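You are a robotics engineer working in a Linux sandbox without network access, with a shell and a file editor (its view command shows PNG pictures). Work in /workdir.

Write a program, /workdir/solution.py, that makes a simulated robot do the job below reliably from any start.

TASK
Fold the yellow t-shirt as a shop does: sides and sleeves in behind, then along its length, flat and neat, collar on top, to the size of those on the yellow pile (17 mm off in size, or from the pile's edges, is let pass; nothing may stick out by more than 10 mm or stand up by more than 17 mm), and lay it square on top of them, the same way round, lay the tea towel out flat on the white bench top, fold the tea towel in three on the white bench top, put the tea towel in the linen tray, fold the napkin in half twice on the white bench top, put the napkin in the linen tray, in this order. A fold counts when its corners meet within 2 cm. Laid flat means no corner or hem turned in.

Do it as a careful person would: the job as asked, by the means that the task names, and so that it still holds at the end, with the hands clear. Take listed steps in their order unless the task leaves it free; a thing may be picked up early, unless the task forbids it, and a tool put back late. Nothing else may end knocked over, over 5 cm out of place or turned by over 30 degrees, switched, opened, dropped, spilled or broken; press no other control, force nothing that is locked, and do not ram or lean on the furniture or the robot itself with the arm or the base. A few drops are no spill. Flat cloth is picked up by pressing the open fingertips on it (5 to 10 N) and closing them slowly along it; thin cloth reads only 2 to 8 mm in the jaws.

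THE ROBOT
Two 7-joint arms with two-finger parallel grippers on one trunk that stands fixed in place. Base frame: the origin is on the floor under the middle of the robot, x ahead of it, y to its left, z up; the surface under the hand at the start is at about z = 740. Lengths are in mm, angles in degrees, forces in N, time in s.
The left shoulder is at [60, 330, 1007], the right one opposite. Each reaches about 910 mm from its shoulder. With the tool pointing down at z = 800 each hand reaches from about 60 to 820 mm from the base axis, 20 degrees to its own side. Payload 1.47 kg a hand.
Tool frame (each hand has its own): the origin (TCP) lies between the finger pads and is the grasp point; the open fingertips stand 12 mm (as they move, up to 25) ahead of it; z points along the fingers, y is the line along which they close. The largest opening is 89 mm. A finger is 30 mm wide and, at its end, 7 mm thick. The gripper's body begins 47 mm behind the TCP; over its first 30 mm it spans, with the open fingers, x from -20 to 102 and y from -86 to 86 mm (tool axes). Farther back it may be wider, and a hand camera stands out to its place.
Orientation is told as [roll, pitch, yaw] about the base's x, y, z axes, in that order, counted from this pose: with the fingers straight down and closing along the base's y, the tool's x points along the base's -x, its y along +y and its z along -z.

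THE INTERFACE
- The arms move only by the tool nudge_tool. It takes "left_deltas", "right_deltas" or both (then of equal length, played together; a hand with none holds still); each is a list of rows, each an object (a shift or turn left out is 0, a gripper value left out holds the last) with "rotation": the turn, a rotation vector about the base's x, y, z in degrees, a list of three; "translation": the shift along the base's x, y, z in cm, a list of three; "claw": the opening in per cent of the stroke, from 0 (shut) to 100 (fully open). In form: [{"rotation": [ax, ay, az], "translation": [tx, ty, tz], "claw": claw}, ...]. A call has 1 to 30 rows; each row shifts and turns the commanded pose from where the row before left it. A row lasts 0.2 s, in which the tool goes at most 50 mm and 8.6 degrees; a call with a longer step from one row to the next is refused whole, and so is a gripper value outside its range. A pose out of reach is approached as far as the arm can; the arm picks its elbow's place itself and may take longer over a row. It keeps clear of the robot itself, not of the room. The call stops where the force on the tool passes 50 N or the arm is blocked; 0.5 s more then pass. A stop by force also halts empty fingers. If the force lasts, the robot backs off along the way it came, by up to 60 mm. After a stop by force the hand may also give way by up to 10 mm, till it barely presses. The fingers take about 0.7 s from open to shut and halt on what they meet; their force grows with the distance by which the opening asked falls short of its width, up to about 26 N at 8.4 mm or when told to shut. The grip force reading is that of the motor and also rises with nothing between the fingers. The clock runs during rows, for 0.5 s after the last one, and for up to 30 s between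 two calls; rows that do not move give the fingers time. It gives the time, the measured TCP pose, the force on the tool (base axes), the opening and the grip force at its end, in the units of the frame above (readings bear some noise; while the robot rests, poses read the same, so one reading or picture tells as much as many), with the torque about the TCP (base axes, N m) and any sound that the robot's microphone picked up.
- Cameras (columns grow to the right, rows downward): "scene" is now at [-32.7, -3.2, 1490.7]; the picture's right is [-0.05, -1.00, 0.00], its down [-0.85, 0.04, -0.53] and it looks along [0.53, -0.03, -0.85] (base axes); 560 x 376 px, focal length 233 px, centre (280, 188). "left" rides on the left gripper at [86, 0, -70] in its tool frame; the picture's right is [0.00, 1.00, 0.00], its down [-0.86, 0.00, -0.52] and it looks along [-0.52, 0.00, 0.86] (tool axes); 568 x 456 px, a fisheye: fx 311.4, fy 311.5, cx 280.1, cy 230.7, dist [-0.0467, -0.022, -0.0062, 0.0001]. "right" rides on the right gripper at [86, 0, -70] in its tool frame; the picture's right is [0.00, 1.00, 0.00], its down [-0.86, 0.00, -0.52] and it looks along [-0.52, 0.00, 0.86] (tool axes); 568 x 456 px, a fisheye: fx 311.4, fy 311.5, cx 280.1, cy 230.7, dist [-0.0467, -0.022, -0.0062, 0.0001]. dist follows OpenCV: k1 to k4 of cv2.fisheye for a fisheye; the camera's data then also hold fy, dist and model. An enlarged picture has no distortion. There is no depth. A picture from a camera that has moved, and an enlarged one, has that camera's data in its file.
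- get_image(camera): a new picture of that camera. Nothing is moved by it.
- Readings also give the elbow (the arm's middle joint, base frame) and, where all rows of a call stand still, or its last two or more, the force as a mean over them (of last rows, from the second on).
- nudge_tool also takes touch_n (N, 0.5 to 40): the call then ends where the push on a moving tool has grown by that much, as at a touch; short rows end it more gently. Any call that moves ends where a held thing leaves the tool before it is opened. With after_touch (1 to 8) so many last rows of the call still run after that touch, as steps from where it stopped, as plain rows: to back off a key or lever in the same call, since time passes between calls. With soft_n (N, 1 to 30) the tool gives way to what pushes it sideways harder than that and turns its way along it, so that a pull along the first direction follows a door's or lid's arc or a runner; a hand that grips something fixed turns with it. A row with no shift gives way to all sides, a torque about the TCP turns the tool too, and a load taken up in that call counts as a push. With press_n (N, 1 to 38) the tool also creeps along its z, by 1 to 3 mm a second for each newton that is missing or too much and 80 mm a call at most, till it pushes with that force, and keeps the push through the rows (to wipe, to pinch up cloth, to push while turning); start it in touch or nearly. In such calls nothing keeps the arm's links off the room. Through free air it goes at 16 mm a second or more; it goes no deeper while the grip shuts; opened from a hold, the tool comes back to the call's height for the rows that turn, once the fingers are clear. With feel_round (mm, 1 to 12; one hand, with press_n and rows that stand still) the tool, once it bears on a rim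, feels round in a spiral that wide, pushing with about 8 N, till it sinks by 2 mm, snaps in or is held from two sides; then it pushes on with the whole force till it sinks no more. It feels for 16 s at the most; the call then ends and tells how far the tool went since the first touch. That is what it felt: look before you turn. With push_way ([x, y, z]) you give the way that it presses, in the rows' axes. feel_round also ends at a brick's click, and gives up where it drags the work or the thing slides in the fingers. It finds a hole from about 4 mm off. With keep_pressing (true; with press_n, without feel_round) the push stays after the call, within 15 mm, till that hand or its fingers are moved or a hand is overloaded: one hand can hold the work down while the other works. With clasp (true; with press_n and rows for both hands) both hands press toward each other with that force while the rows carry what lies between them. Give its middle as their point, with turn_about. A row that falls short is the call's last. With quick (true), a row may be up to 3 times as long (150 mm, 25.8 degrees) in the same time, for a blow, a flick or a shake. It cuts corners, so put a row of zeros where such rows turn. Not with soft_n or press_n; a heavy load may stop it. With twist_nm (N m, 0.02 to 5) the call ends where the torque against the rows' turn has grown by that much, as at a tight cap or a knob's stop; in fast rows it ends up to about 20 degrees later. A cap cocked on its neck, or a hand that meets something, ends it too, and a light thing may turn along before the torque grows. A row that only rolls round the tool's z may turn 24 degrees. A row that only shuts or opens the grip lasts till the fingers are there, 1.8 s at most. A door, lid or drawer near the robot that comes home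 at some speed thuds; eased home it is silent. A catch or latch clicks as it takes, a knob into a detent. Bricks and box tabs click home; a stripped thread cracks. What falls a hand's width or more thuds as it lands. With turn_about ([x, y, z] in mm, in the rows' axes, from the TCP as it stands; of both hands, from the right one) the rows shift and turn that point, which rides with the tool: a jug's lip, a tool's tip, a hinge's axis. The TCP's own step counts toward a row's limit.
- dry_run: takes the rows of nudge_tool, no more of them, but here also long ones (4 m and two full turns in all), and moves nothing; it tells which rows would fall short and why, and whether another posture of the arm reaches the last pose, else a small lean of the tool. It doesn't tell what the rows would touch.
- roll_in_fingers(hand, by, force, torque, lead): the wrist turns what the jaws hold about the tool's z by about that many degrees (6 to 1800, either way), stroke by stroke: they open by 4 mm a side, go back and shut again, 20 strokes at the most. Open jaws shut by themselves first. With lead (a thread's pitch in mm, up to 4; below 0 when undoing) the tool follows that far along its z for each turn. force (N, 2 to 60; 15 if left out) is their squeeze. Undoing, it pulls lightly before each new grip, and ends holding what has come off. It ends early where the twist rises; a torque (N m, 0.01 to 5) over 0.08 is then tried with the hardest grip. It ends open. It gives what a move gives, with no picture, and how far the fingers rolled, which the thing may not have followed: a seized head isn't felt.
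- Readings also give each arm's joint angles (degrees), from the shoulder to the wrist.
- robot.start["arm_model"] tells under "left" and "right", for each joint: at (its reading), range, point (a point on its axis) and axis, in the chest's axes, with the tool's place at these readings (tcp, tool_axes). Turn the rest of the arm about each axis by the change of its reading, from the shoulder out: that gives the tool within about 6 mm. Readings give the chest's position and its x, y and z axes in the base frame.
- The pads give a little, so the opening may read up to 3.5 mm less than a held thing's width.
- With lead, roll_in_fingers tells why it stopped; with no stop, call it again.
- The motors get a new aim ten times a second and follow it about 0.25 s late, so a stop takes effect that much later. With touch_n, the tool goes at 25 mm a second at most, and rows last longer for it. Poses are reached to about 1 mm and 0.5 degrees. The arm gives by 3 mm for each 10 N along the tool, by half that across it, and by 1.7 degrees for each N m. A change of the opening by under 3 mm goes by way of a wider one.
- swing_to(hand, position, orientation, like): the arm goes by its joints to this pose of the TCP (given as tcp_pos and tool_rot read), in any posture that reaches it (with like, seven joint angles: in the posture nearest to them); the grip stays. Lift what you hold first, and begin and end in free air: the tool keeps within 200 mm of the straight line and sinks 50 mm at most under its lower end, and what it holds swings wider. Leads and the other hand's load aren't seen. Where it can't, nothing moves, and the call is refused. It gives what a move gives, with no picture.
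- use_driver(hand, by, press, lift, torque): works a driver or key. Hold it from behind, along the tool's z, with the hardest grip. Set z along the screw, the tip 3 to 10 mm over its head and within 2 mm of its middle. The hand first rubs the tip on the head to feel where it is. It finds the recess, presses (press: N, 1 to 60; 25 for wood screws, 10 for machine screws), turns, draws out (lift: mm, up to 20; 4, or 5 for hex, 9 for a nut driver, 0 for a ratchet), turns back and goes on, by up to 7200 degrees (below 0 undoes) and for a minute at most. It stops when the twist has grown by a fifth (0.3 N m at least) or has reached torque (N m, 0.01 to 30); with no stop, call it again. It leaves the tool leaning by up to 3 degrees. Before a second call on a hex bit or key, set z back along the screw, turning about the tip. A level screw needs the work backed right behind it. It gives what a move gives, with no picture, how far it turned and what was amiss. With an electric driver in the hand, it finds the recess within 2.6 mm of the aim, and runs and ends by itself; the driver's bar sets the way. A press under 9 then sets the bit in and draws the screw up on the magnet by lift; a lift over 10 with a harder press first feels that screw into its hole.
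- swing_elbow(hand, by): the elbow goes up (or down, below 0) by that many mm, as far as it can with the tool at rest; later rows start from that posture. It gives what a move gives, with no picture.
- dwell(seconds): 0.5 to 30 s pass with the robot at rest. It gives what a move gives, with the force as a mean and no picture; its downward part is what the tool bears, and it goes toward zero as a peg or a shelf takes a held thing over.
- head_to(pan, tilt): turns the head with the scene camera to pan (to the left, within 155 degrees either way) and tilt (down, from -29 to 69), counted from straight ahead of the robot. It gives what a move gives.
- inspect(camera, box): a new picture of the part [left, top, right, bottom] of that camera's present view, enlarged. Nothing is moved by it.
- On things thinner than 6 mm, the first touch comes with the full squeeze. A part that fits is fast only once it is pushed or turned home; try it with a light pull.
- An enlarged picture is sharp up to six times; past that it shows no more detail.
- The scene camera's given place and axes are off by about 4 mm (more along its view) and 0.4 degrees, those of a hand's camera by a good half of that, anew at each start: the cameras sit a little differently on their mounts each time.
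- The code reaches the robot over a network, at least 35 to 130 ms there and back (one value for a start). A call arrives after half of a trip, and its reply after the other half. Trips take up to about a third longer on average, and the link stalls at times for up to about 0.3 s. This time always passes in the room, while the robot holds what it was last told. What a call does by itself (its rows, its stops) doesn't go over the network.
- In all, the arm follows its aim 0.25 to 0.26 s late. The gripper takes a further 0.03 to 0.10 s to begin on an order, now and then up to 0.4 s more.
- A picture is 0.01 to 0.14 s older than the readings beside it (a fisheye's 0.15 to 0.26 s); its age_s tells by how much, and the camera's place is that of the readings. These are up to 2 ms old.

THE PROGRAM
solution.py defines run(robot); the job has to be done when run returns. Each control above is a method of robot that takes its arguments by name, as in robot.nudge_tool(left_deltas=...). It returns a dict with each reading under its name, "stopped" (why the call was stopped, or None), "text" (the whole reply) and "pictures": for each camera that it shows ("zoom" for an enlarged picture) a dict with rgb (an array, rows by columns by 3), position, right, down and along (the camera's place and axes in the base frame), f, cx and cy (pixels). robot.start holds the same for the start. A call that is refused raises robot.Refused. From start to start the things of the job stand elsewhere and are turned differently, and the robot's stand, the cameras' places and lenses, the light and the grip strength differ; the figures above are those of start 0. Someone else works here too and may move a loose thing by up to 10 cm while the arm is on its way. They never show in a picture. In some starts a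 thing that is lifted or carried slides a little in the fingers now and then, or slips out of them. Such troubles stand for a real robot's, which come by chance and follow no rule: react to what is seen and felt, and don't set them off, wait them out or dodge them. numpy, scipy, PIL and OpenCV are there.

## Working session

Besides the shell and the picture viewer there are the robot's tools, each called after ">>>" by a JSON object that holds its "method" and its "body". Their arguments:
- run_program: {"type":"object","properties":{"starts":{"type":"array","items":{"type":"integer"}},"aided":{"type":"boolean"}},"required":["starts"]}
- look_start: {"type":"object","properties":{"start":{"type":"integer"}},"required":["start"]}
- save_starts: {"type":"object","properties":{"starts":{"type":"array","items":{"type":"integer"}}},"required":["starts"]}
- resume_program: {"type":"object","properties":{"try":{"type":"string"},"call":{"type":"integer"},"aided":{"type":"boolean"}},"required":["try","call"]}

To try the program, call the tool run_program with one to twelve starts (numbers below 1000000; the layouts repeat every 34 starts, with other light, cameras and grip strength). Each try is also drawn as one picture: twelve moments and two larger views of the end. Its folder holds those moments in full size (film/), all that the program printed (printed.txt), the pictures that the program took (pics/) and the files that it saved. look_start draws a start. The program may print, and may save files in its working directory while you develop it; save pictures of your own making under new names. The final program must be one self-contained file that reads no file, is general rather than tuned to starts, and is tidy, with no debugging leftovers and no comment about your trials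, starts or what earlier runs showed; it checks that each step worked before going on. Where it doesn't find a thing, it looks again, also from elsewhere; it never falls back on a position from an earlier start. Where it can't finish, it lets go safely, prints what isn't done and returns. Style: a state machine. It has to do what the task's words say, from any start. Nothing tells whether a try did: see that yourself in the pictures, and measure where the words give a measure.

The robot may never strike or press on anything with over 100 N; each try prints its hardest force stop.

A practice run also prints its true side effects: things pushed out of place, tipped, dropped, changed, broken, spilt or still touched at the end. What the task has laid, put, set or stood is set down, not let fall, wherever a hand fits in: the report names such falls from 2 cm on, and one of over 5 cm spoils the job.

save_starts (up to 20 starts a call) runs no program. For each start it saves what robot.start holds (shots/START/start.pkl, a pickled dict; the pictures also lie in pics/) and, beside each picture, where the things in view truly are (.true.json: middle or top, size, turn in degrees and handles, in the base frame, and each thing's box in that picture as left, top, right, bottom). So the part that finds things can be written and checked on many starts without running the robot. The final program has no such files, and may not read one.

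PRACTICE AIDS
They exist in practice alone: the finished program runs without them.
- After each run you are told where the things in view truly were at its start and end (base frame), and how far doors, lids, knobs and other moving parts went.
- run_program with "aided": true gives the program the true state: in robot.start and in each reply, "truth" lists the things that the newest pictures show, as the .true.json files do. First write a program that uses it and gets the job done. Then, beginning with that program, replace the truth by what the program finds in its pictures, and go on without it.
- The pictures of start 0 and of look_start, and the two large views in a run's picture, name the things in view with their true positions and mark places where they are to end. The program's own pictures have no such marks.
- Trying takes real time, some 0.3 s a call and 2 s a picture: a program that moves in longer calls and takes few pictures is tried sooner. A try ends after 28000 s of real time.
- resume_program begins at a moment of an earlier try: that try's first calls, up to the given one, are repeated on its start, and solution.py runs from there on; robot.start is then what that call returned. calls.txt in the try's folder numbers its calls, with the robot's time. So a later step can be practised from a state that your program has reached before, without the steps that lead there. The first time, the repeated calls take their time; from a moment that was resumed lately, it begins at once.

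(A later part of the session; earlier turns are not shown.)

View /workdir/view/m0.png

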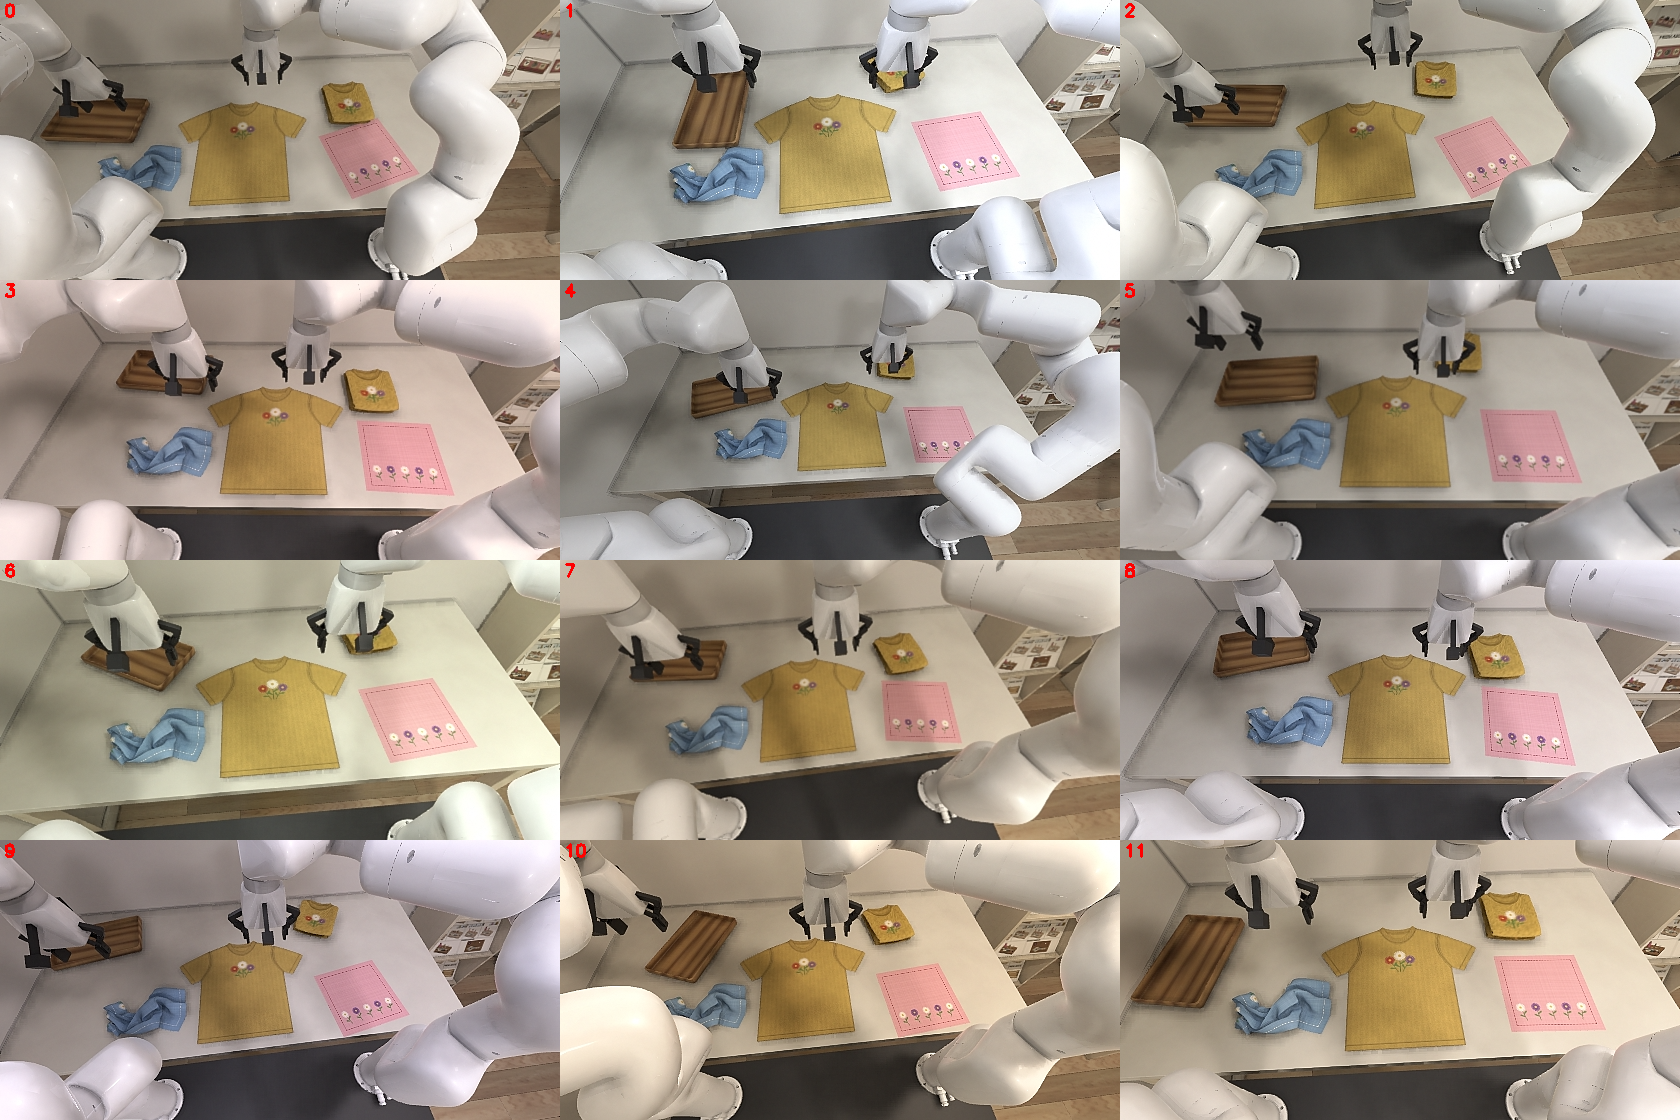

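View /workdir/view/m1.png

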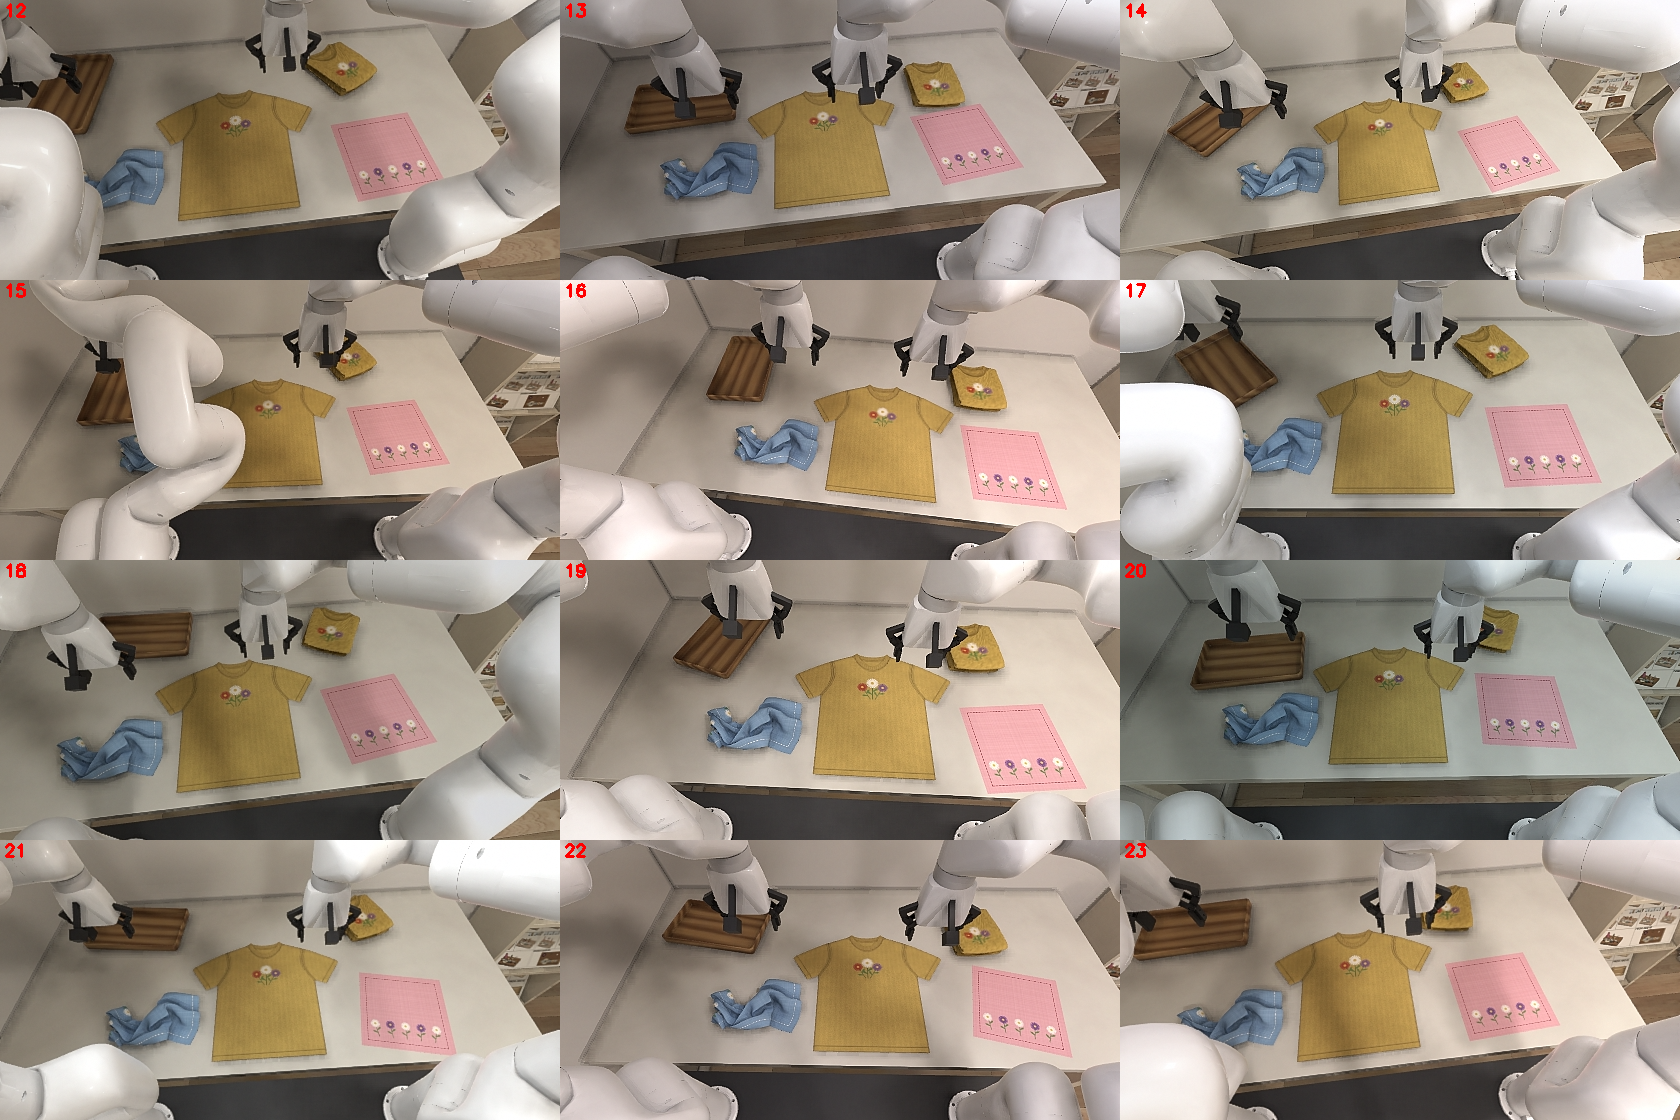

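View /workdir/view/m2.png

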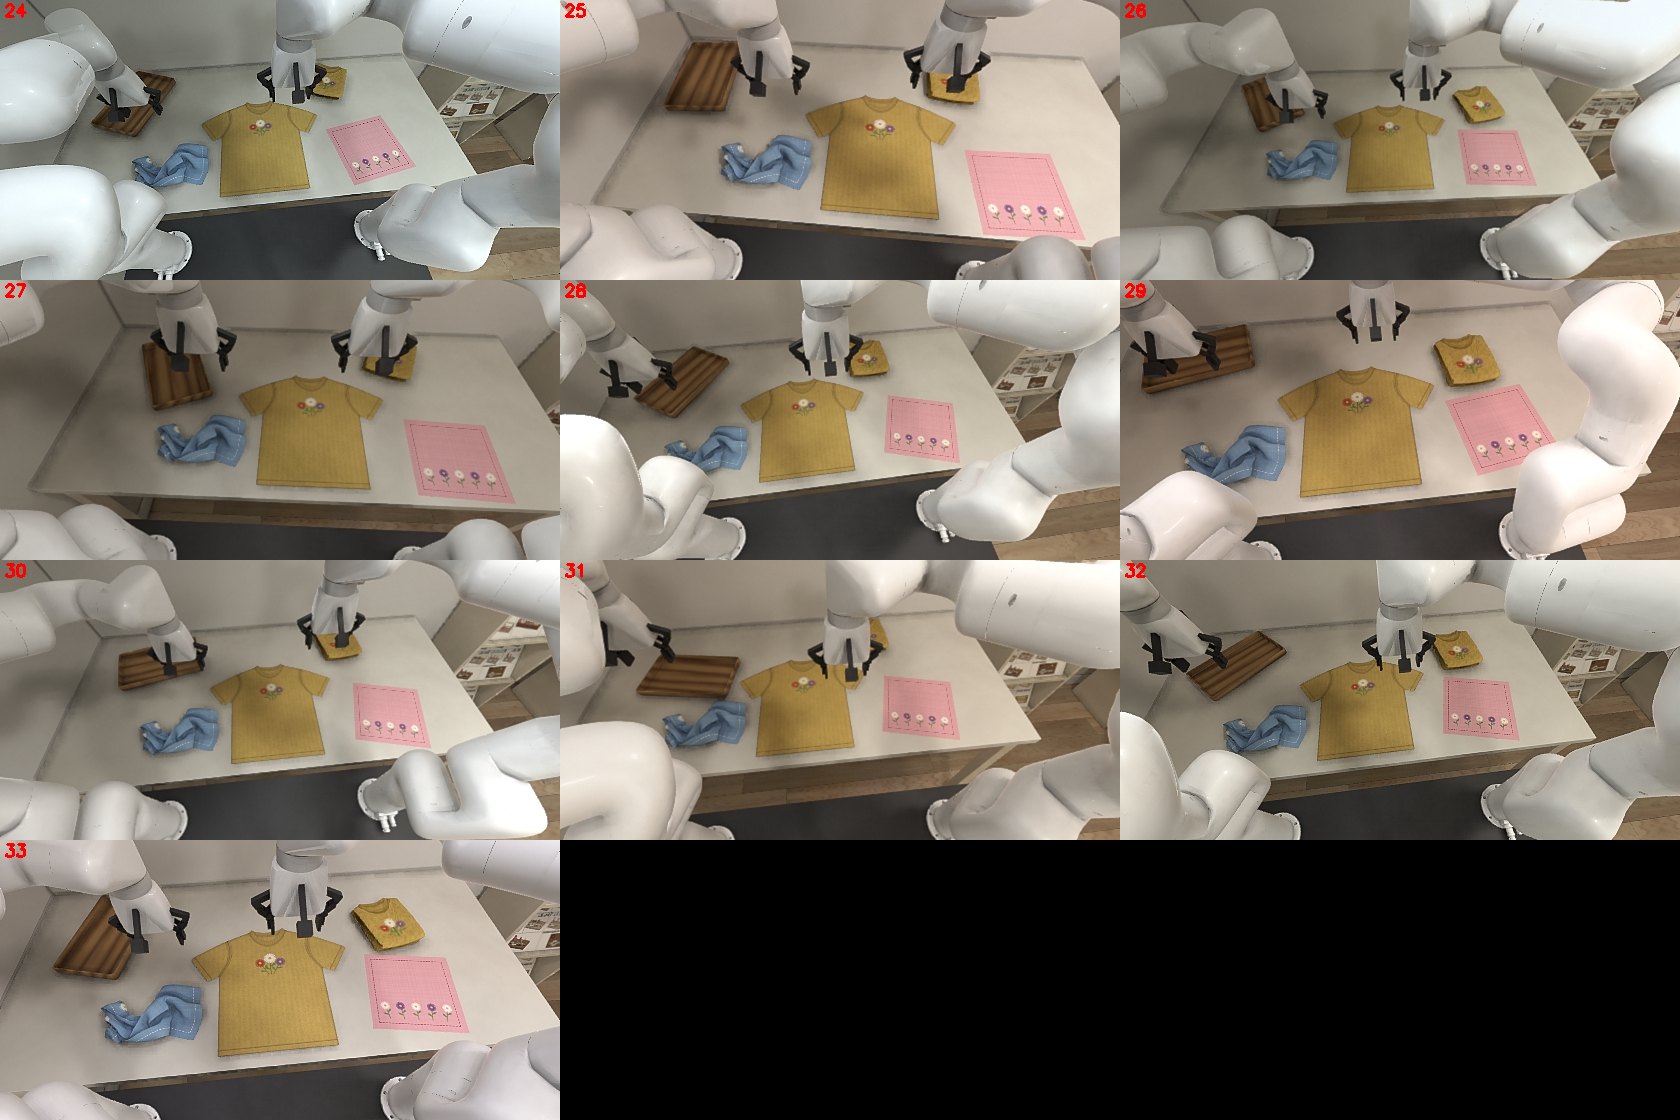

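```bash
cd /workdir; cat > dev/kin.py <<'E'
import numpy as np, pickle
from scipy.spatial.transform import Rotation as Rot
R0=np.diag([-1.,1,-1])
class Arm:
    def __init__(s,model,chest):
        s.at=np.array(model['at']); s.rng=np.array(model['range']); s.pt=np.array(model['point'])+chest
        s.ax=np.array(model['axis']); s.ax/=np.linalg.norm(s.ax,axis=1)[:,None]
        s.tcp=np.array(model['tcp'])+chest; s.R=np.array(model['tool_axes']).T
    def fk(s,q):
        R=np.eye(3); t=np.zeros(3); P=[];A=[]
        for i in range(7):
            p=R@s.pt[i]+t; a=R@s.ax[i]; P.append(p);A.append(a)
            r=Rot.from_rotvec(a*np.radians(q[i]-s.at[i])).as_matrix()
            R=r@R; t=r@(t-p)+p
        return R@s.tcp+t,R@s.R,np.array(P),np.array(A)
    def ik(s,p,Rt,q0,it=100,qn=None):
        q=np.array(q0,float)
        for k in range(it):
            x,R,P,A=s.fk(q)
            e=np.r_[(p-x)/300,Rot.from_matrix(Rt@R.T).as_rotvec()]
            if np.linalg.norm(e)<1e-4 and (qn is None or k>20): break
            J=np.vstack([np.cross(A,x-P).T/300,A.T])
            Ji=J.T@np.linalg.inv(J@J.T+1e-3*np.eye(6))
            dq=Ji@e
            if qn is not None and k<20: dq+=(np.eye(7)-np.linalg.pinv(J)@J)@np.radians(qn-q)*0.3
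            dq*=min(1,0.3/np.abs(dq).max())
            q=np.clip(q+np.degrees(dq),s.rng[:,0],s.rng[:,1])
        return q,np.linalg.norm(e[:3])*300,np.degrees(np.linalg.norm(e[3:]))
def rpy(r,p,y): return Rot.from_euler('xyz',[r,p,y],degrees=True).as_matrix()@R0
def load(s=0):
    d=pickle.load(open(f'/workdir/shots/{s}/start.pkl','rb'))
    return {h:Arm(d['arm_model'][h],np.array(d['chest position'])) for h in('left','right')}
E
python3 - <<'E'
import sys; sys.path.insert(0,'/workdir/dev')
from kin import *
np.set_printoptions(precision=0,suppress=True,linewidth=150)
for s in range(34):
    d=pickle.load(open(f'/workdir/shots/{s}/start.pkl','rb'))
    print(s,np.array(d['left_tcp_pos']),np.array(d['left_joint angles']),np.array(d['right_tcp_pos']),np.array(d['right_joint angles']),d['chest position'][2],d['head pan, tilt'],d['pictures']['scene']['f'],d['pictures']['scene']['position'])
A=load()
for h,sg in(('left',1),('right',-1)):
  print(h, A[h].fk(np.zeros(7))[:2])
  for p in [(450,330,760),(250,330,760),(250,0,760),(450,0,760),(700,0,760),(250,-150,760),(600,-150,760),(800,330,790),(850,330,790),(750,700,790)]:
    p=np.array(p)*[1,sg,1]
    o=[]
    for yaw in(0,90*sg,-90*sg):
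        best=None
        for q7 in(-120,0,120):
            r=A[h].ik(p,rpy(0,0,yaw),[0,20,0,70,0,60,q7],qn=np.array([0,20,0,70,0,60,q7]))
            if best is None or r[1]+r[2]<best[1]+best[2]-1: best=r
        o.append(f'{yaw}:{best[0]} e{best[1]:.0f}')
    print(p,*o)
E
```

```text
0 [ 440.  466. 1000.] [-58. -17.  35. 126.  10.  69. 152.] [530.  20. 993.] [  22.   23.   19.   83.   -8.   75. -139.] 1007.0 [-2.7, 58.1] 233.0 [ -33.   -3. 1491.]
1 [ 425.  183. 1073.] [  39.  -17.  -14.  116.   -4.   80. -154.] [ 421. -192. 1044.] [  82.  -30.  -49.  122.  -23.   80. -138.] 1007.1 [-7.1, 58.6] 258.8 [ -34.   -8. 1490.]
2 [460. 446. 985.] [-66. -16.  46. 125.  12.  66. 154.] [ 530.  -55. 1045.] [   8.   14.   26.   88.   -6.   80. -145.] 1007.1 [-7.2, 58.2] 234.7 [ -33.   -9. 1491.]
3 [ 408.  220. 1031.] [  77.  -35.  -46.  127.  -25.   80. -139.] [ 459.  -62. 1014.] [  30.    0.    4.  108.    0.   71. -146.] 1006.9 [0.5, 56.1] 247.2 [ -30.    1. 1493.]
4 [ 410.  214. 1024.] [  38.  -22.  -16.  128.   -6.   73. -156.] [ 541. -188.  980.] [ -56.   39.   91.  106.  -40.   79. -135.] 1007.1 [-3.4, 56.8] 213.9 [ -31.   -4. 1492.]
5 [ 503.  418. 1041.] [-64.  -8.  49. 111.   7.  75. 163.] [ 454.  -88. 1004.] [  26.   -2.    6.  114.    0.   69. -149.] 1007.2 [0.3, 58.2] 256.2 [ -33.    0. 1491.]
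6 [ 404.  226. 1078.] [  36.  -24.  -16.  121.   -6.   82. -157.] [ 425. -183. 1065.] [  83.  -28.  -48.  117.  -21.   83. -139.] 1006.9 [-5.1, 55.2] 286.7 [ -30.   -6. 1494.]
7 [ 389.  346. 1063.] [  74.  -55.  -47.  125.  -37.   98. -143.] [ 388.  -51. 1079.] [  36.   -9.    4.  109.    1.   81. -140.] 1007.1 [-7.3, 59.5] 224.7 [ -35.   -9. 1489.]
8 [ 387.  254. 1074.] [  35.  -29.  -16.  126.   -8.   83. -159.] [ 449. -111.  994.] [  29.   -5.    0.  118.    0.   67. -151.] 1007.0 [0.0, 58.5] 251.4 [ -33.   -0. 1490.]
9 [ 381.  420. 1063.] [-44. -31.  22. 128.  11.  82. 153.] [ 390.  -31. 1060.] [  38.   -7.    4.  109.    0.   78. -138.] 1006.9 [-7.6, 59.5] 220.8 [ -35.   -9. 1489.]
10 [ 426.  425. 1087.] [-69. -28.  41. 116.  18.  86. 148.] [ 391.  -26. 1060.] [  37.   -6.    6.  108.    1.   78. -138.] 1007.1 [-6.7, 59.0] 225.5 [ -34.   -8. 1490.]
11 [ 410.  215. 1065.] [  37.  -23.  -16.  122.   -6.   80. -156.] [ 444. -130. 1034.] [  55.  -10.  -25.  116.   -4.   74. -149.] 1006.9 [-3.1, 58.5] 281.8 [ -33.   -4. 1490.]
12 [ 477.  450. 1014.] [-92. -24.  65. 117.  22.  74. 146.] [ 500.  -81. 1006.] [   8.    6.   23.  104.   -2.   71. -149.] 1006.9 [-7.0, 58.8] 284.5 [ -34.   -8. 1490.]
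13 [ 410.  214. 1041.] [  38.  -22.  -16.  126.   -6.   76. -156.] [ 380.  -96. 1066.] [  50.  -16.  -12.  117.   -4.   79. -141.] 1006.9 [-7.1, 56.7] 276.4 [ -32.   -9. 1492.]
14 [ 391.  248. 1068.] [  35.  -28.  -16.  126.   -8.   82. -158.] [ 442. -136. 1026.] [  54.  -11.  -25.  117.   -5.   72. -149.] 1007.0 [-8.6, 56.2] 242.3 [ -31.  -11. 1493.]
15 [ 482.  370. 1012.] [  75.   63. -116.  115.   54.   99.  130.] [ 448. -116. 1044.] [  36.   -7.   -7.  112.   -1.   75. -150.] 1007.1 [-1.7, 58.0] 249.2 [ -32.   -2. 1491.]
16 [ 428.  175. 1076.] [  39.  -16.  -14.  115.   -4.   81. -154.] [ 441. -140. 1053.] [  83.  -17.  -50.  114.  -13.   78. -142.] 1007.0 [6.2, 57.0] 252.6 [ -32.    8. 1492.]
17 [ 476.  407. 1068.] [-85. -27.  60. 111.  23.  84. 149.] [ 462.  -34. 1030.] [  25.    4.   12.  102.   -1.   74. -143.] 1007.1 [-0.1, 57.9] 286.8 [ -32.   -0. 1491.]
18 [ 425.  323. 1002.] [  45.  -28.  -37.  132.  -17.   72. -163.] [ 462.  -32. 1002.] [  21.    5.   16.  106.   -2.   70. -142.] 1007.1 [-7.3, 56.7] 284.8 [ -32.   -9. 1492.]
19 [ 417.  200. 1075.] [  38.  -20.  -15.  118.   -5.   81. -155.] [ 434. -161. 1000.] [  83.  -22.  -52.  124.  -18.   70. -141.] 1007.0 [3.1, 57.7] 281.8 [ -32.    4. 1491.]
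20 [ 431.  261. 1078.] [  64.  -28.  -42.  118.  -19.   85. -152.] [ 444. -129. 1006.] [  47.   -9.  -18.  119.   -3.   69. -150.] 1007.1 [-0.7, 56.6] 285.6 [ -31.   -1. 1493.]
21 [500. 414. 996.] [-25.  -5.  13. 118.   1.  67. 168.] [ 444. -129. 1006.] [  47.   -9.  -18.  119.   -3.   69. -150.] 1007.0 [-3.2, 56.8] 266.9 [ -31.   -4. 1492.]
22 [ 415.  205. 1053.] [  38.  -21.  -16.  123.   -6.   78. -155.] [ 417. -201. 1022.] [  80.  -32.  -49.  126.  -24.   77. -139.] 1007.2 [1.0, 57.6] 266.6 [ -32.    1. 1491.]
23 [ 419.  379. 1087.] [-66. -34.  42. 118.  22.  88. 151.] [ 385.  -71. 1057.] [  37.  -12.    2.  115.    0.   77. -142.] 1006.9 [-6.9, 58.8] 283.1 [ -34.   -8. 1490.]
24 [442. 371. 987.] [-60. -26.  47. 130.  20.  70. 156.] [ 383.  -80. 1070.] [  43.  -14.   -5.  114.   -1.   79. -141.] 1007.0 [-5.5, 59.3] 210.0 [ -34.   -6. 1489.]
25 [ 419.  197. 1023.] [  38.  -19.  -16.  126.   -5.   72. -155.] [ 431. -168. 1053.] [  85.  -25.  -50.  117.  -19.   80. -139.] 1007.0 [4.9, 57.8] 272.5 [ -32.    6. 1491.]
26 [ 426.  266. 1012.] [  57.  -28.  -39.  129.  -18.   74. -154.] [ 456.  -82. 1046.] [  27.   -2.    5.  107.    0.   76. -148.] 1006.8 [-2.6, 56.2] 210.9 [ -31.   -3. 1493.]
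27 [ 419.  196. 1075.] [  38.  -19.  -15.  118.   -5.   81. -155.] [ 432. -165. 1070.] [  85.  -24.  -50.  114.  -18.   82. -140.] 1007.1 [2.5, 56.3] 270.2 [ -31.    3. 1493.]
28 [ 452.  454. 1009.] [-68. -19.  45. 123.  14.  71. 151.] [ 390.  -32. 1078.] [  37.   -7.    4.  106.    0.   81. -138.] 1006.9 [-7.9, 59.3] 223.5 [ -34.   -9. 1489.]
29 [484. 420. 999.] [-44.  -9.  30. 120.   5.  68. 164.] [542.  -8. 994.] [  10.   23.   30.   85.  -12.   75. -139.] 1007.0 [-6.8, 59.0] 283.3 [ -34.   -8. 1490.]
30 [468. 234. 982.] [  81.  -23.  -61.  124.  -21.   68. -149.] [ 425. -184. 1079.] [  83.  -28.  -47.  115.  -20.   85. -140.] 1007.1 [-6.4, 57.7] 221.5 [ -33.   -8. 1491.]
31 [ 451.  404. 1087.] [-74. -27.  49. 112.  20.  86. 151.] [ 386.  -67. 1056.] [  38.  -12.    1.  115.    0.   77. -141.] 1007.1 [-6.1, 54.7] 242.9 [ -29.   -8. 1495.]
32 [ 456.  450. 1048.] [-64. -17.  41. 117.  12.  77. 153.] [ 387.  -60. 1057.] [  38.  -11.    1.  114.    0.   77. -141.] 1006.8 [-7.6, 57.2] 229.3 [ -32.   -9. 1492.]
33 [443. 230. 979.] [  40.  -16.  -23.  130.   -7.   65. -160.] [ 383.  -82. 1056.] [  45.  -14.   -7.  117.   -2.   77. -141.] 1006.9 [-6.3, 58.3] 280.1 [ -33.   -8. 1490.]
left (array([ -41.,  330., 1889.]), array([[-1.,  0., -0.],
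       [-0., -1., -0.],
       [-0., -0.,  1.]]))
[450 330 760] 0:[ -17.   10.   16.  146.   -7.   25. -175.] e0 90:[  4.  10.  -4. 146.   2.  24. -91.] e0 -90:[ 13.  10. -12. 146.   5.  25.  86.] e0
[250 330 760] 0:[  24.  -32.  -45.  181.  -48.   31. -153.] e13 90:[ 14. -30. -29. 181. -33.  27. -72.] e29 -90:[-14. -30.  29. 181.  33.  27.  72.] e29
[250   0 760] 0:[  30.   10.   28.  147.  -11.   24. -112.] e0 90:[ 42.   9.  17. 148.  -6.  24. -25.] e0 -90:[ -14.   28.   68.  144.  -48.   35. -175.] e0
[450   0 760] 0:[  22.   28.   18.  119.  -15.   35. -129.] e0 90:[ 40.  26.   0. 119.  -0.  34. -50.] e0 -90:[ 52.  27. -12. 119.   9.  35. 124.] e0
[700   0 760] 0:[  25.   73.    7.   37.   -7.   71. -151.] e0 90:[ 28.  72.  -3.  37.   3.  71. -64.] e0 -90:[ 30.  73.  -9.  37.   9.  71. 115.] e0
[ 250 -150  760] 0:[ 47.  29.  22. 117. -18.  36. -99.] e0 90:[ 64.  27.   5. 118.  -4.  35. -19.] e0 -90:[  26.   38.   45.  116.  -39.   43. -175.] e0
[ 600 -150  760] 0:[  40.   75.    6.   32.   -6.   73. -137.] e0 90:[ 42.  75.  -2.  33.   2.  73. -49.] e0 -90:[ 44.  75.  -8.  32.   8.  73. 129.] e0
[800 330 790] 0:[  -1.   82.    6.   15.   -6.   83. -175.] e16 90:[ -0.  71.   1.  34.  -0.  74. -90.] e15 -90:[ 0. 71. -0. 34.  0. 74. 90.] e15
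[850 330 790] 0:[  -0.   79.    2.   20.   -2.   78. -175.] e58 90:[ -0.  83.   0.  13.  -0.  82. -90.] e60 -90:[ 0. 83. -0. 14.  0. 82. 90.] e60
[750 700 790] 0:[-28.  69.   0.  39.  -0.  67. 152.] e43 90:[ -28.   70.    0.   38.   -0.   70. -118.] e49 -90:[-28.  86.   0.   8.  -0.  83.  62.] e48
right (array([ -41., -330., 1889.]), array([[-1.,  0.,  0.],
       [-0., -1., -0.],
       [ 0., -0.,  1.]]))
[ 450 -330  760] 0:[ -17.   10.   16.  146.   -7.   25. -175.] e0 -90:[  4.  10.  -4. 146.   2.  24. -91.] e0 90:[ 13.  10. -12. 146.   5.  25.  86.] e0
[ 250 -330  760] 0:[  24.  -32.  -45.  181.  -48.   31. -153.] e13 -90:[ 14. -30. -29. 181. -33.  27. -72.] e29 90:[-14. -30.  29. 181.  33.  27.  72.] e29
[250   0 760] 0:[  30.   10.   28.  147.  -11.   24. -112.] e0 -90:[ 42.   9.  17. 148.  -6.  24. -25.] e0 90:[ -14.   28.   68.  144.  -48.   35. -175.] e0
[450   0 760] 0:[  22.   28.   18.  119.  -15.   35. -129.] e0 -90:[ 40.  26.   0. 119.  -0.  34. -50.] e0 90:[ 52.  27. -12. 119.   9.  35. 124.] e0
[700   0 760] 0:[  25.   73.    7.   37.   -7.   71. -151.] e0 -90:[ 28.  72.  -3.  37.   3.  71. -64.] e0 90:[ 30.  73.  -9.  37.   9.  71. 115.] e0
[250 150 760] 0:[ 47.  29.  22. 117. -18.  36. -99.] e0 -90:[ 64.  27.   5. 118.  -4.  35. -19.] e0 90:[  26.   38.   45.  116.  -39.   43. -175.] e0
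[600 150 760] 0:[  40.   75.    6.   32.   -6.   73. -137.] e0 -90:[ 42.  75.  -2.  33.   2.  73. -49.] e0 90:[ 44.  75.  -8.  32.   8.  73. 130.] e0
[ 800 -330  790] 0:[  -1.   82.    6.   15.   -6.   83. -175.] e16 -90:[ -0.  71.   1.  34.  -1.  74. -90.] e15 90:[ 0. 71. -0. 34.  0. 74. 90.] e15
[ 850 -330  790] 0:[  -0.   79.    2.   20.   -2.   78. -175.] e58 -90:[ -0.  83.   0.  13.  -0.  82. -90.] e60 90:[ 0. 83. -0. 14.  0. 82. 90.] e60
[ 750 -700  790] 0:[-28.  69.   0.  39.  -0.  67. 152.] e43 -90:[ -28.   70.    0.   38.   -0.   70. -118.] e49 90:[-28.  86.   0.   8.  -0.  83.  62.] e48
```

```bash
cd /workdir; cat > dev/lib0.py <<'E'
import math, time
import numpy as np, cv2
from scipy.spatial.transform import Rotation as Rot
np.set_printoptions(precision=1, suppress=True, linewidth=160)
HANDS=('left','right')
DOWN=np.diag([-1.,1.,-1.])
def rpy(r=0,p=0,y=0): return Rot.from_euler('xyz',[r,p,y],degrees=True).as_matrix()@DOWN
def to_rpy(R): return Rot.from_matrix(R@DOWN).as_euler('xyz',degrees=True)
def tool(yaw,lean=0,toward=0):
    a=math.radians(toward)
    return Rot.from_rotvec(np.array([math.sin(a),-math.cos(a),0])*math.radians(lean)).as_matrix()@rpy(0,0,yaw)
class Bot:
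    def __init__(s,robot):
        s.robot=robot; s.r=dict(robot.start); s.t0=time.time()
    def call(s,name,**kw):
        t=time.time()
        r=getattr(s.robot,name)(**kw)
        s.r.update(r); s.last=r
        s.dt=time.time()-t
        return r
    def pos(s,h): return np.array(s.r[h+'_tcp_pos'],float)
    def rot(s,h): return rpy(*s.r[h+'_tool_rot'])
    def show(s,tag=''):
        print(f"[{s.r['clock']:.1f} real {time.time()-s.t0:.0f}] {tag} stop={s.r['stopped']}")
        for h in HANDS:
            print('    ',h[0],s.pos(h),np.array(s.r[h+'_tool_rot']),'F',np.array(s.r[h+'_ft_force']),'w',s.r[h+'_gripper_width'],s.r[h+'_gripper_force'],'q',np.round(s.r[h+'_joint angles']).astype(int))
    def move(s,left=None,right=None,speed=200,turn=40,hold=0,**kw):
        """left/right: lists of (pos,R or None,claw or None)"""
        P={h:w for h,w in (('left',left),('right',right)) if w is not None}
        P={h:(w if isinstance(w,list) else [w]) for h,w in P.items()}
        n=max(len(w) for w in P.values())
        cur={h:(s.pos(h),s.rot(h)) for h in P}
        rows={h:[] for h in P}
        for k in range(n):
            seg={}
            m=1
            for h,w in P.items():
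                wp=tuple(w[min(k,len(w)-1)])+(None,None)
                p=cur[h][0] if wp[0] is None else np.array(wp[0],float); R=cur[h][1] if wp[1] is None else wp[1]
                d=p-cur[h][0]; rv=np.degrees(Rot.from_matrix(R@cur[h][1].T).as_rotvec())
                m=max(m,math.ceil(np.linalg.norm(d)/(speed*.2)-1e-6),math.ceil(np.linalg.norm(rv)/(turn*.2)-1e-6))
                seg[h]=(d,rv,wp[2]); cur[h]=(p,R)
            for h,(d,rv,c) in seg.items():
                for i in range(m):
                    row={'translation':(d/m/10).tolist(),'rotation':(rv/m).tolist()}
                    if c is not None: row['claw']=float(c)
                    rows[h].append(row)
        for h in rows: rows[h]+=[{'translation':[0,0,0]}]*hold
        N=len(next(iter(rows.values())))
        for i in range(0,N,30):
            r=s.call('nudge_tool',**{h+'_deltas':rows[h][i:i+30] for h in rows},**kw)
            if r['stopped']: break
        return r
    def claw(s,hands,a,b,n,**kw):
        rows=[{'claw':float(v),'translation':[0,0,0]} for v in np.linspace(a,b,n+1)[1:]]
        return s.call('nudge_tool',**{h+'_deltas':rows for h in hands},**kw)
    def swing(s,h,p,R,like=None):
        kw={} if like is None else {'like':[float(v) for v in like]}
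        return s.call('swing_to',hand=h,position=[float(v) for v in p],orientation=to_rpy(R).tolist(),**kw)
    def pic(s,cam='scene'):
        return s.call('get_image',camera=cam)['pictures'][cam]
    def zoom(s,cam,box):
        return s.call('inspect',camera=cam,box=[int(v) for v in box])['pictures']['zoom']
    def truth(s,name):
        return [t for t in s.r.get('truth',[]) if t['name']==name]
def project(c,P):
    d=np.atleast_2d(np.asarray(P,float))-c['position']
    x,y,z=d@c['right'],d@c['down'],d@c['along']
    if c.get('model')=='fisheye':
        r=np.hypot(x,y)+1e-9; th=np.arctan2(r,z); k=c['dist']; t2=th*th
        td=th*(1+t2*(k[0]+t2*(k[1]+t2*(k[2]+t2*k[3]))))
        return np.stack([c['cx']+c['f']*td*x/r,c['cy']+c['fy']*td*y/r],-1)
    return np.stack([c['cx']+c['f']*x/z,c['cy']+c['f']*y/z],-1)
def zoom_at(b,P,cam='scene',pic=None):
    c=pic or b.scene
    uv=project(c,P); H,W=c['rgb'].shape[:2]
    return b.zoom(cam,[max(0,uv[:,0].min()),max(0,uv[:,1].min()),min(W,uv[:,0].max()),min(H,uv[:,1].max())])
E
cat > dev/e1.py <<'E'
def run(robot):
    b=Bot(robot)
    print([k for k in dir(robot) if not k.startswith('_')])
    print(robot.start.get('truth'))
    for h,sg in(('left',1),('right',-1)):
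        try:
            r=b.swing(h,[400,sg*600,1050],tool(180),like=[-35,0,0,110,0,70,-35])
            print(r['text']); 
        except robot.Refused as e: print('refused',e)
        b.show('swing')
    b.call('head_to',pan=0,tilt=58); b.show('head'); print(b.last['text'], b.last['pictures'].keys())
    b.scene=b.pic(); b.show('pic')
    z=zoom_at(b,[[200,300,740],[200,-300,740],[700,300,740],[700,-300,740]]); print({k:(v if k!='rgb' else v.shape) for k,v in z.items()})
    z=zoom_at(b,[[250,520,740],[250,200,740],[500,520,780],[500,200,780]]); print({k:(v if k!='rgb' else v.shape) for k,v in z.items()})
    z=zoom_at(b,[[500,-200,740],[500,-500,740],[800,-200,780],[800,-500,780]]); print({k:(v if k!='rgb' else v.shape) for k,v in z.items()})
    b.show('zoom')
    b.move(left=([420,380,900],tool(180)),right=([560,-350,950],tool(180)))
    b.show('over'); print(b.last['text'], b.last['pictures'].keys())
    b.pic('left'); b.pic('right')
    b.move(left=([260,130,790],tool(180),60),right=([260,-90,790],tool(180),60)); b.show('above')
    b.move(left=([260,130,740],),right=([260,-90,740],),touch_n=3); b.show('touch'); print(b.last['text'])
    b.claw(HANDS,60,60,5,press_n=7); b.show('press'); print(b.last['text'])
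    b.pic('left')
    b.claw(HANDS,60,0,10,press_n=7); b.show('close'); print(b.last['text'])
    b.pic('left')
    b.move(left=([260,130,850],),right=([260,-90,850],),speed=100); b.show('lift')
    b.pic('left'); b.pic('right'); b.pic()
    b.move(left=([450,130,1250],),right=([450,-90,1250],),speed=150); b.show('lift')
    b.pic()
    print(b.r.get('truth'))
E
cat > dev/mk.sh <<'E'
#!/bin/bash
cd /workdir; cat "$@" > solution.py; python3 -m py_compile solution.py && echo built
E
chmod +x dev/mk.sh; dev/mk.sh dev/lib0.py dev/e1.py
```

```text
built
```

>>> {"method": "run_program", "body": {"starts": [3], "aided": true}}

```text
start 3: the program ran to its end; ended at 31 s after 22 calls; force stops 0; side effects: ew tee is still touched; picture: runs/003_start3/film.png
truly, at the start (base frame, mm): yellow t-shirt middle [456.0, 20.0, 742.0], its own corners (two of the hem, then the upper outer ends) [[224.0, 187.0, 742.0], [225.0, -146.0, 742.0], [571.0, -232.0, 743.0], [571.0, 273.0, 743.0]], the middle of its top edge [659.0, 20.0, 742.0], 100% lying open; tea towel middle [357.0, 383.0, 758.0], its own corners [[300.0, 450.0, 741.0], [387.0, 518.0, 752.0], [407.0, 267.0, 741.0], [280.0, 255.0, 741.0]], 28% lying open; white bench top top [565.0, 20.0, 740.0], turned 90.0 degrees; tray top [746.0, 478.0, 745.0], turned 84.0 degrees; napkin middle [367.0, -411.0, 740.0], its own corners [[239.0, -269.0, 740.0], [226.0, -539.0, 740.0], [495.0, -552.0, 740.0], [509.0, -283.0, 740.0]], 100% lying open; folded yellow t-shirt middle [645.0, -354.0, 771.0], turned -90.0 degrees; folded yellow t-shirt middle [651.0, -348.0, 750.0], turned -93.0 degrees
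truly, at the end (base frame, mm): yellow t-shirt middle [464.0, 33.0, 1038.0], its own corners (two of the hem, then the upper outer ends) [[410.0, 133.0, 1204.0], [416.0, -103.0, 1201.0], [438.0, -141.0, 888.0], [463.0, 178.0, 914.0]], the middle of its top edge [437.0, 53.0, 836.0], 17% lying open; tea towel middle [357.0, 383.0, 758.0], its own corners [[300.0, 450.0, 741.0], [388.0, 518.0, 752.0], [400.0, 269.0, 741.0], [280.0, 255.0, 741.0]], 28% lying open; white bench top top [565.0, 20.0, 740.0], turned 90.0 degrees; tray top [746.0, 478.0, 745.0], turned 84.0 degrees; napkin middle [367.0, -411.0, 740.0], its own corners [[239.0, -269.0, 740.0], [226.0, -539.0, 740.0], [495.0, -552.0, 740.0], [509.0, -283.0, 740.0]], 100% lying open
 1  -4  51 161  10  22  44]
clock: 24.4
left_tcp_pos: [261.0, 130.2, 767.3]
left_tool_rot: [0.2, 0.5, 179.9]
left_ft_force: [-1.5, -1.2, 8.0]
left_mean force: [-0.43, -1.62, 7.06]
left_moment: [-0.09, 0.08, -0.01]
left_gripper_width: 5.3
left_gripper_force: 4.6
left_joint angles: [-0.2, -12.1, 51.6, 166.3, 24.6, 22.7, 27.9]
left_elbow: [31.1, 286.5, 1300.9]
right_tcp_pos: [260.6, -86.3, 767.2]
right_tool_rot: [-0.6, 0.4, 179.9]
right_ft_force: [-2.2, 2.5, 5.8]
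right_mean force: [-0.52, 1.54, 7.25]
right_moment: [0.07, 0.06, -0.04]
right_gripper_width: 6.4
right_gripper_force: 5.0
right_joint angles: [1.2, -4.5, 51.4, 160.9, 9.7, 21.5, 43.6]
right_elbow: [68.6, -286.8, 1301.7]
left joints allow a turn about the tool's z of: [220.0, -120.0]
right joints allow a turn about the tool's z of: [170.0, -220.0]
chest position: [-0.1, 0.1, 1006.9]
chest axes: [[1.0, 0.0, 0.0002], [0.0, 1.0, 0.0], [-0.0002, 0.0, 1.0]]
head pan, tilt: [0.1, 58.1]
[26.1 real 152] lift stop=None
     l [258.8 130.5 848.6] [  0.2   0.5 180. ] F [ 0.3 -2.9  0.2] w 5.4 3.9 q [  8 -34  40 163  29  48  24]
     r [257.4 -90.7 847.8] [ -0.5   0.3 179.9] F [-0.8  2.9 -0.5] w 6.4 4.5 q [ 12 -26  41 158  25  44  32]
[30.3 real 184] lift stop=None
     l [ 450.4  133.5 1249. ] [   0.2    0.4 -179.9] F [-0.3 -2.8 -0.3] w 5.4 4.1 q [ -4   4  33  65  -2 111  28]
     r [ 453.1  -92.5 1248.7] [ -0.5   0.3 179.8] F [-0.2  3.2  0.4] w 6.4 4.5 q [  5  10  33  58  -6 113  35]
[{'name': 'yellow t-shirt', 'centre': [466.0, 33.0, 1038.0], 'corners': [[433.0, -146.0, 901.0], [503.0, -126.0, 884.0], [525.0, 197.0, 914.0], [455.0, 179.0, 926.0]], 'top_z': 1244.0, 'own_corners': [[410.0, 133.0, 1204.0], [416.0, -104.0, 1201.0], [443.0, -142.0, 888.0], [467.0, 179.0, 914.0]], 'lies_open': 0.17, 'neck': [438.0, 53.0, 836.0]}, {'name': 'tea towel', 'centre': [357.0, 383.0, 758.0], 'corners': [[313.0, 505.0, 741.0], [280.0, 255.0, 741.0], [441.0, 242.0, 754.0], [388.0, 518.0, 752.0]], 'top_z': 802.0, 'own_corners': [[300.0, 450.0, 741.0], [388.0, 518.0, 752.0], [400.0, 269.0, 741.0], [280.0, 255.0, 741.0]], 'lies_open': 0.28}, {'name': 'tray', 'top': [746.0, 478.0, 745.0], 'size': [338.0, 198.0], 'yaw': 84.0}, {'name': 'napkin', 'centre': [367.0, -411.0, 740.0], 'corners': [[226.0, -539.0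, 740.0], [495.0, -552.0, 740.0], [509.0, -283.0, 740.0], [239.0, -269.0, 740.0]], 'top_z': 740.0, 'own_corners': [[239.0, -269.0, 740.0], [226.0, -539.0, 740.0], [495.0, -552.0, 740.0], [509.0, -283.0, 740.0]], 'lies_open': 1.0}]
```

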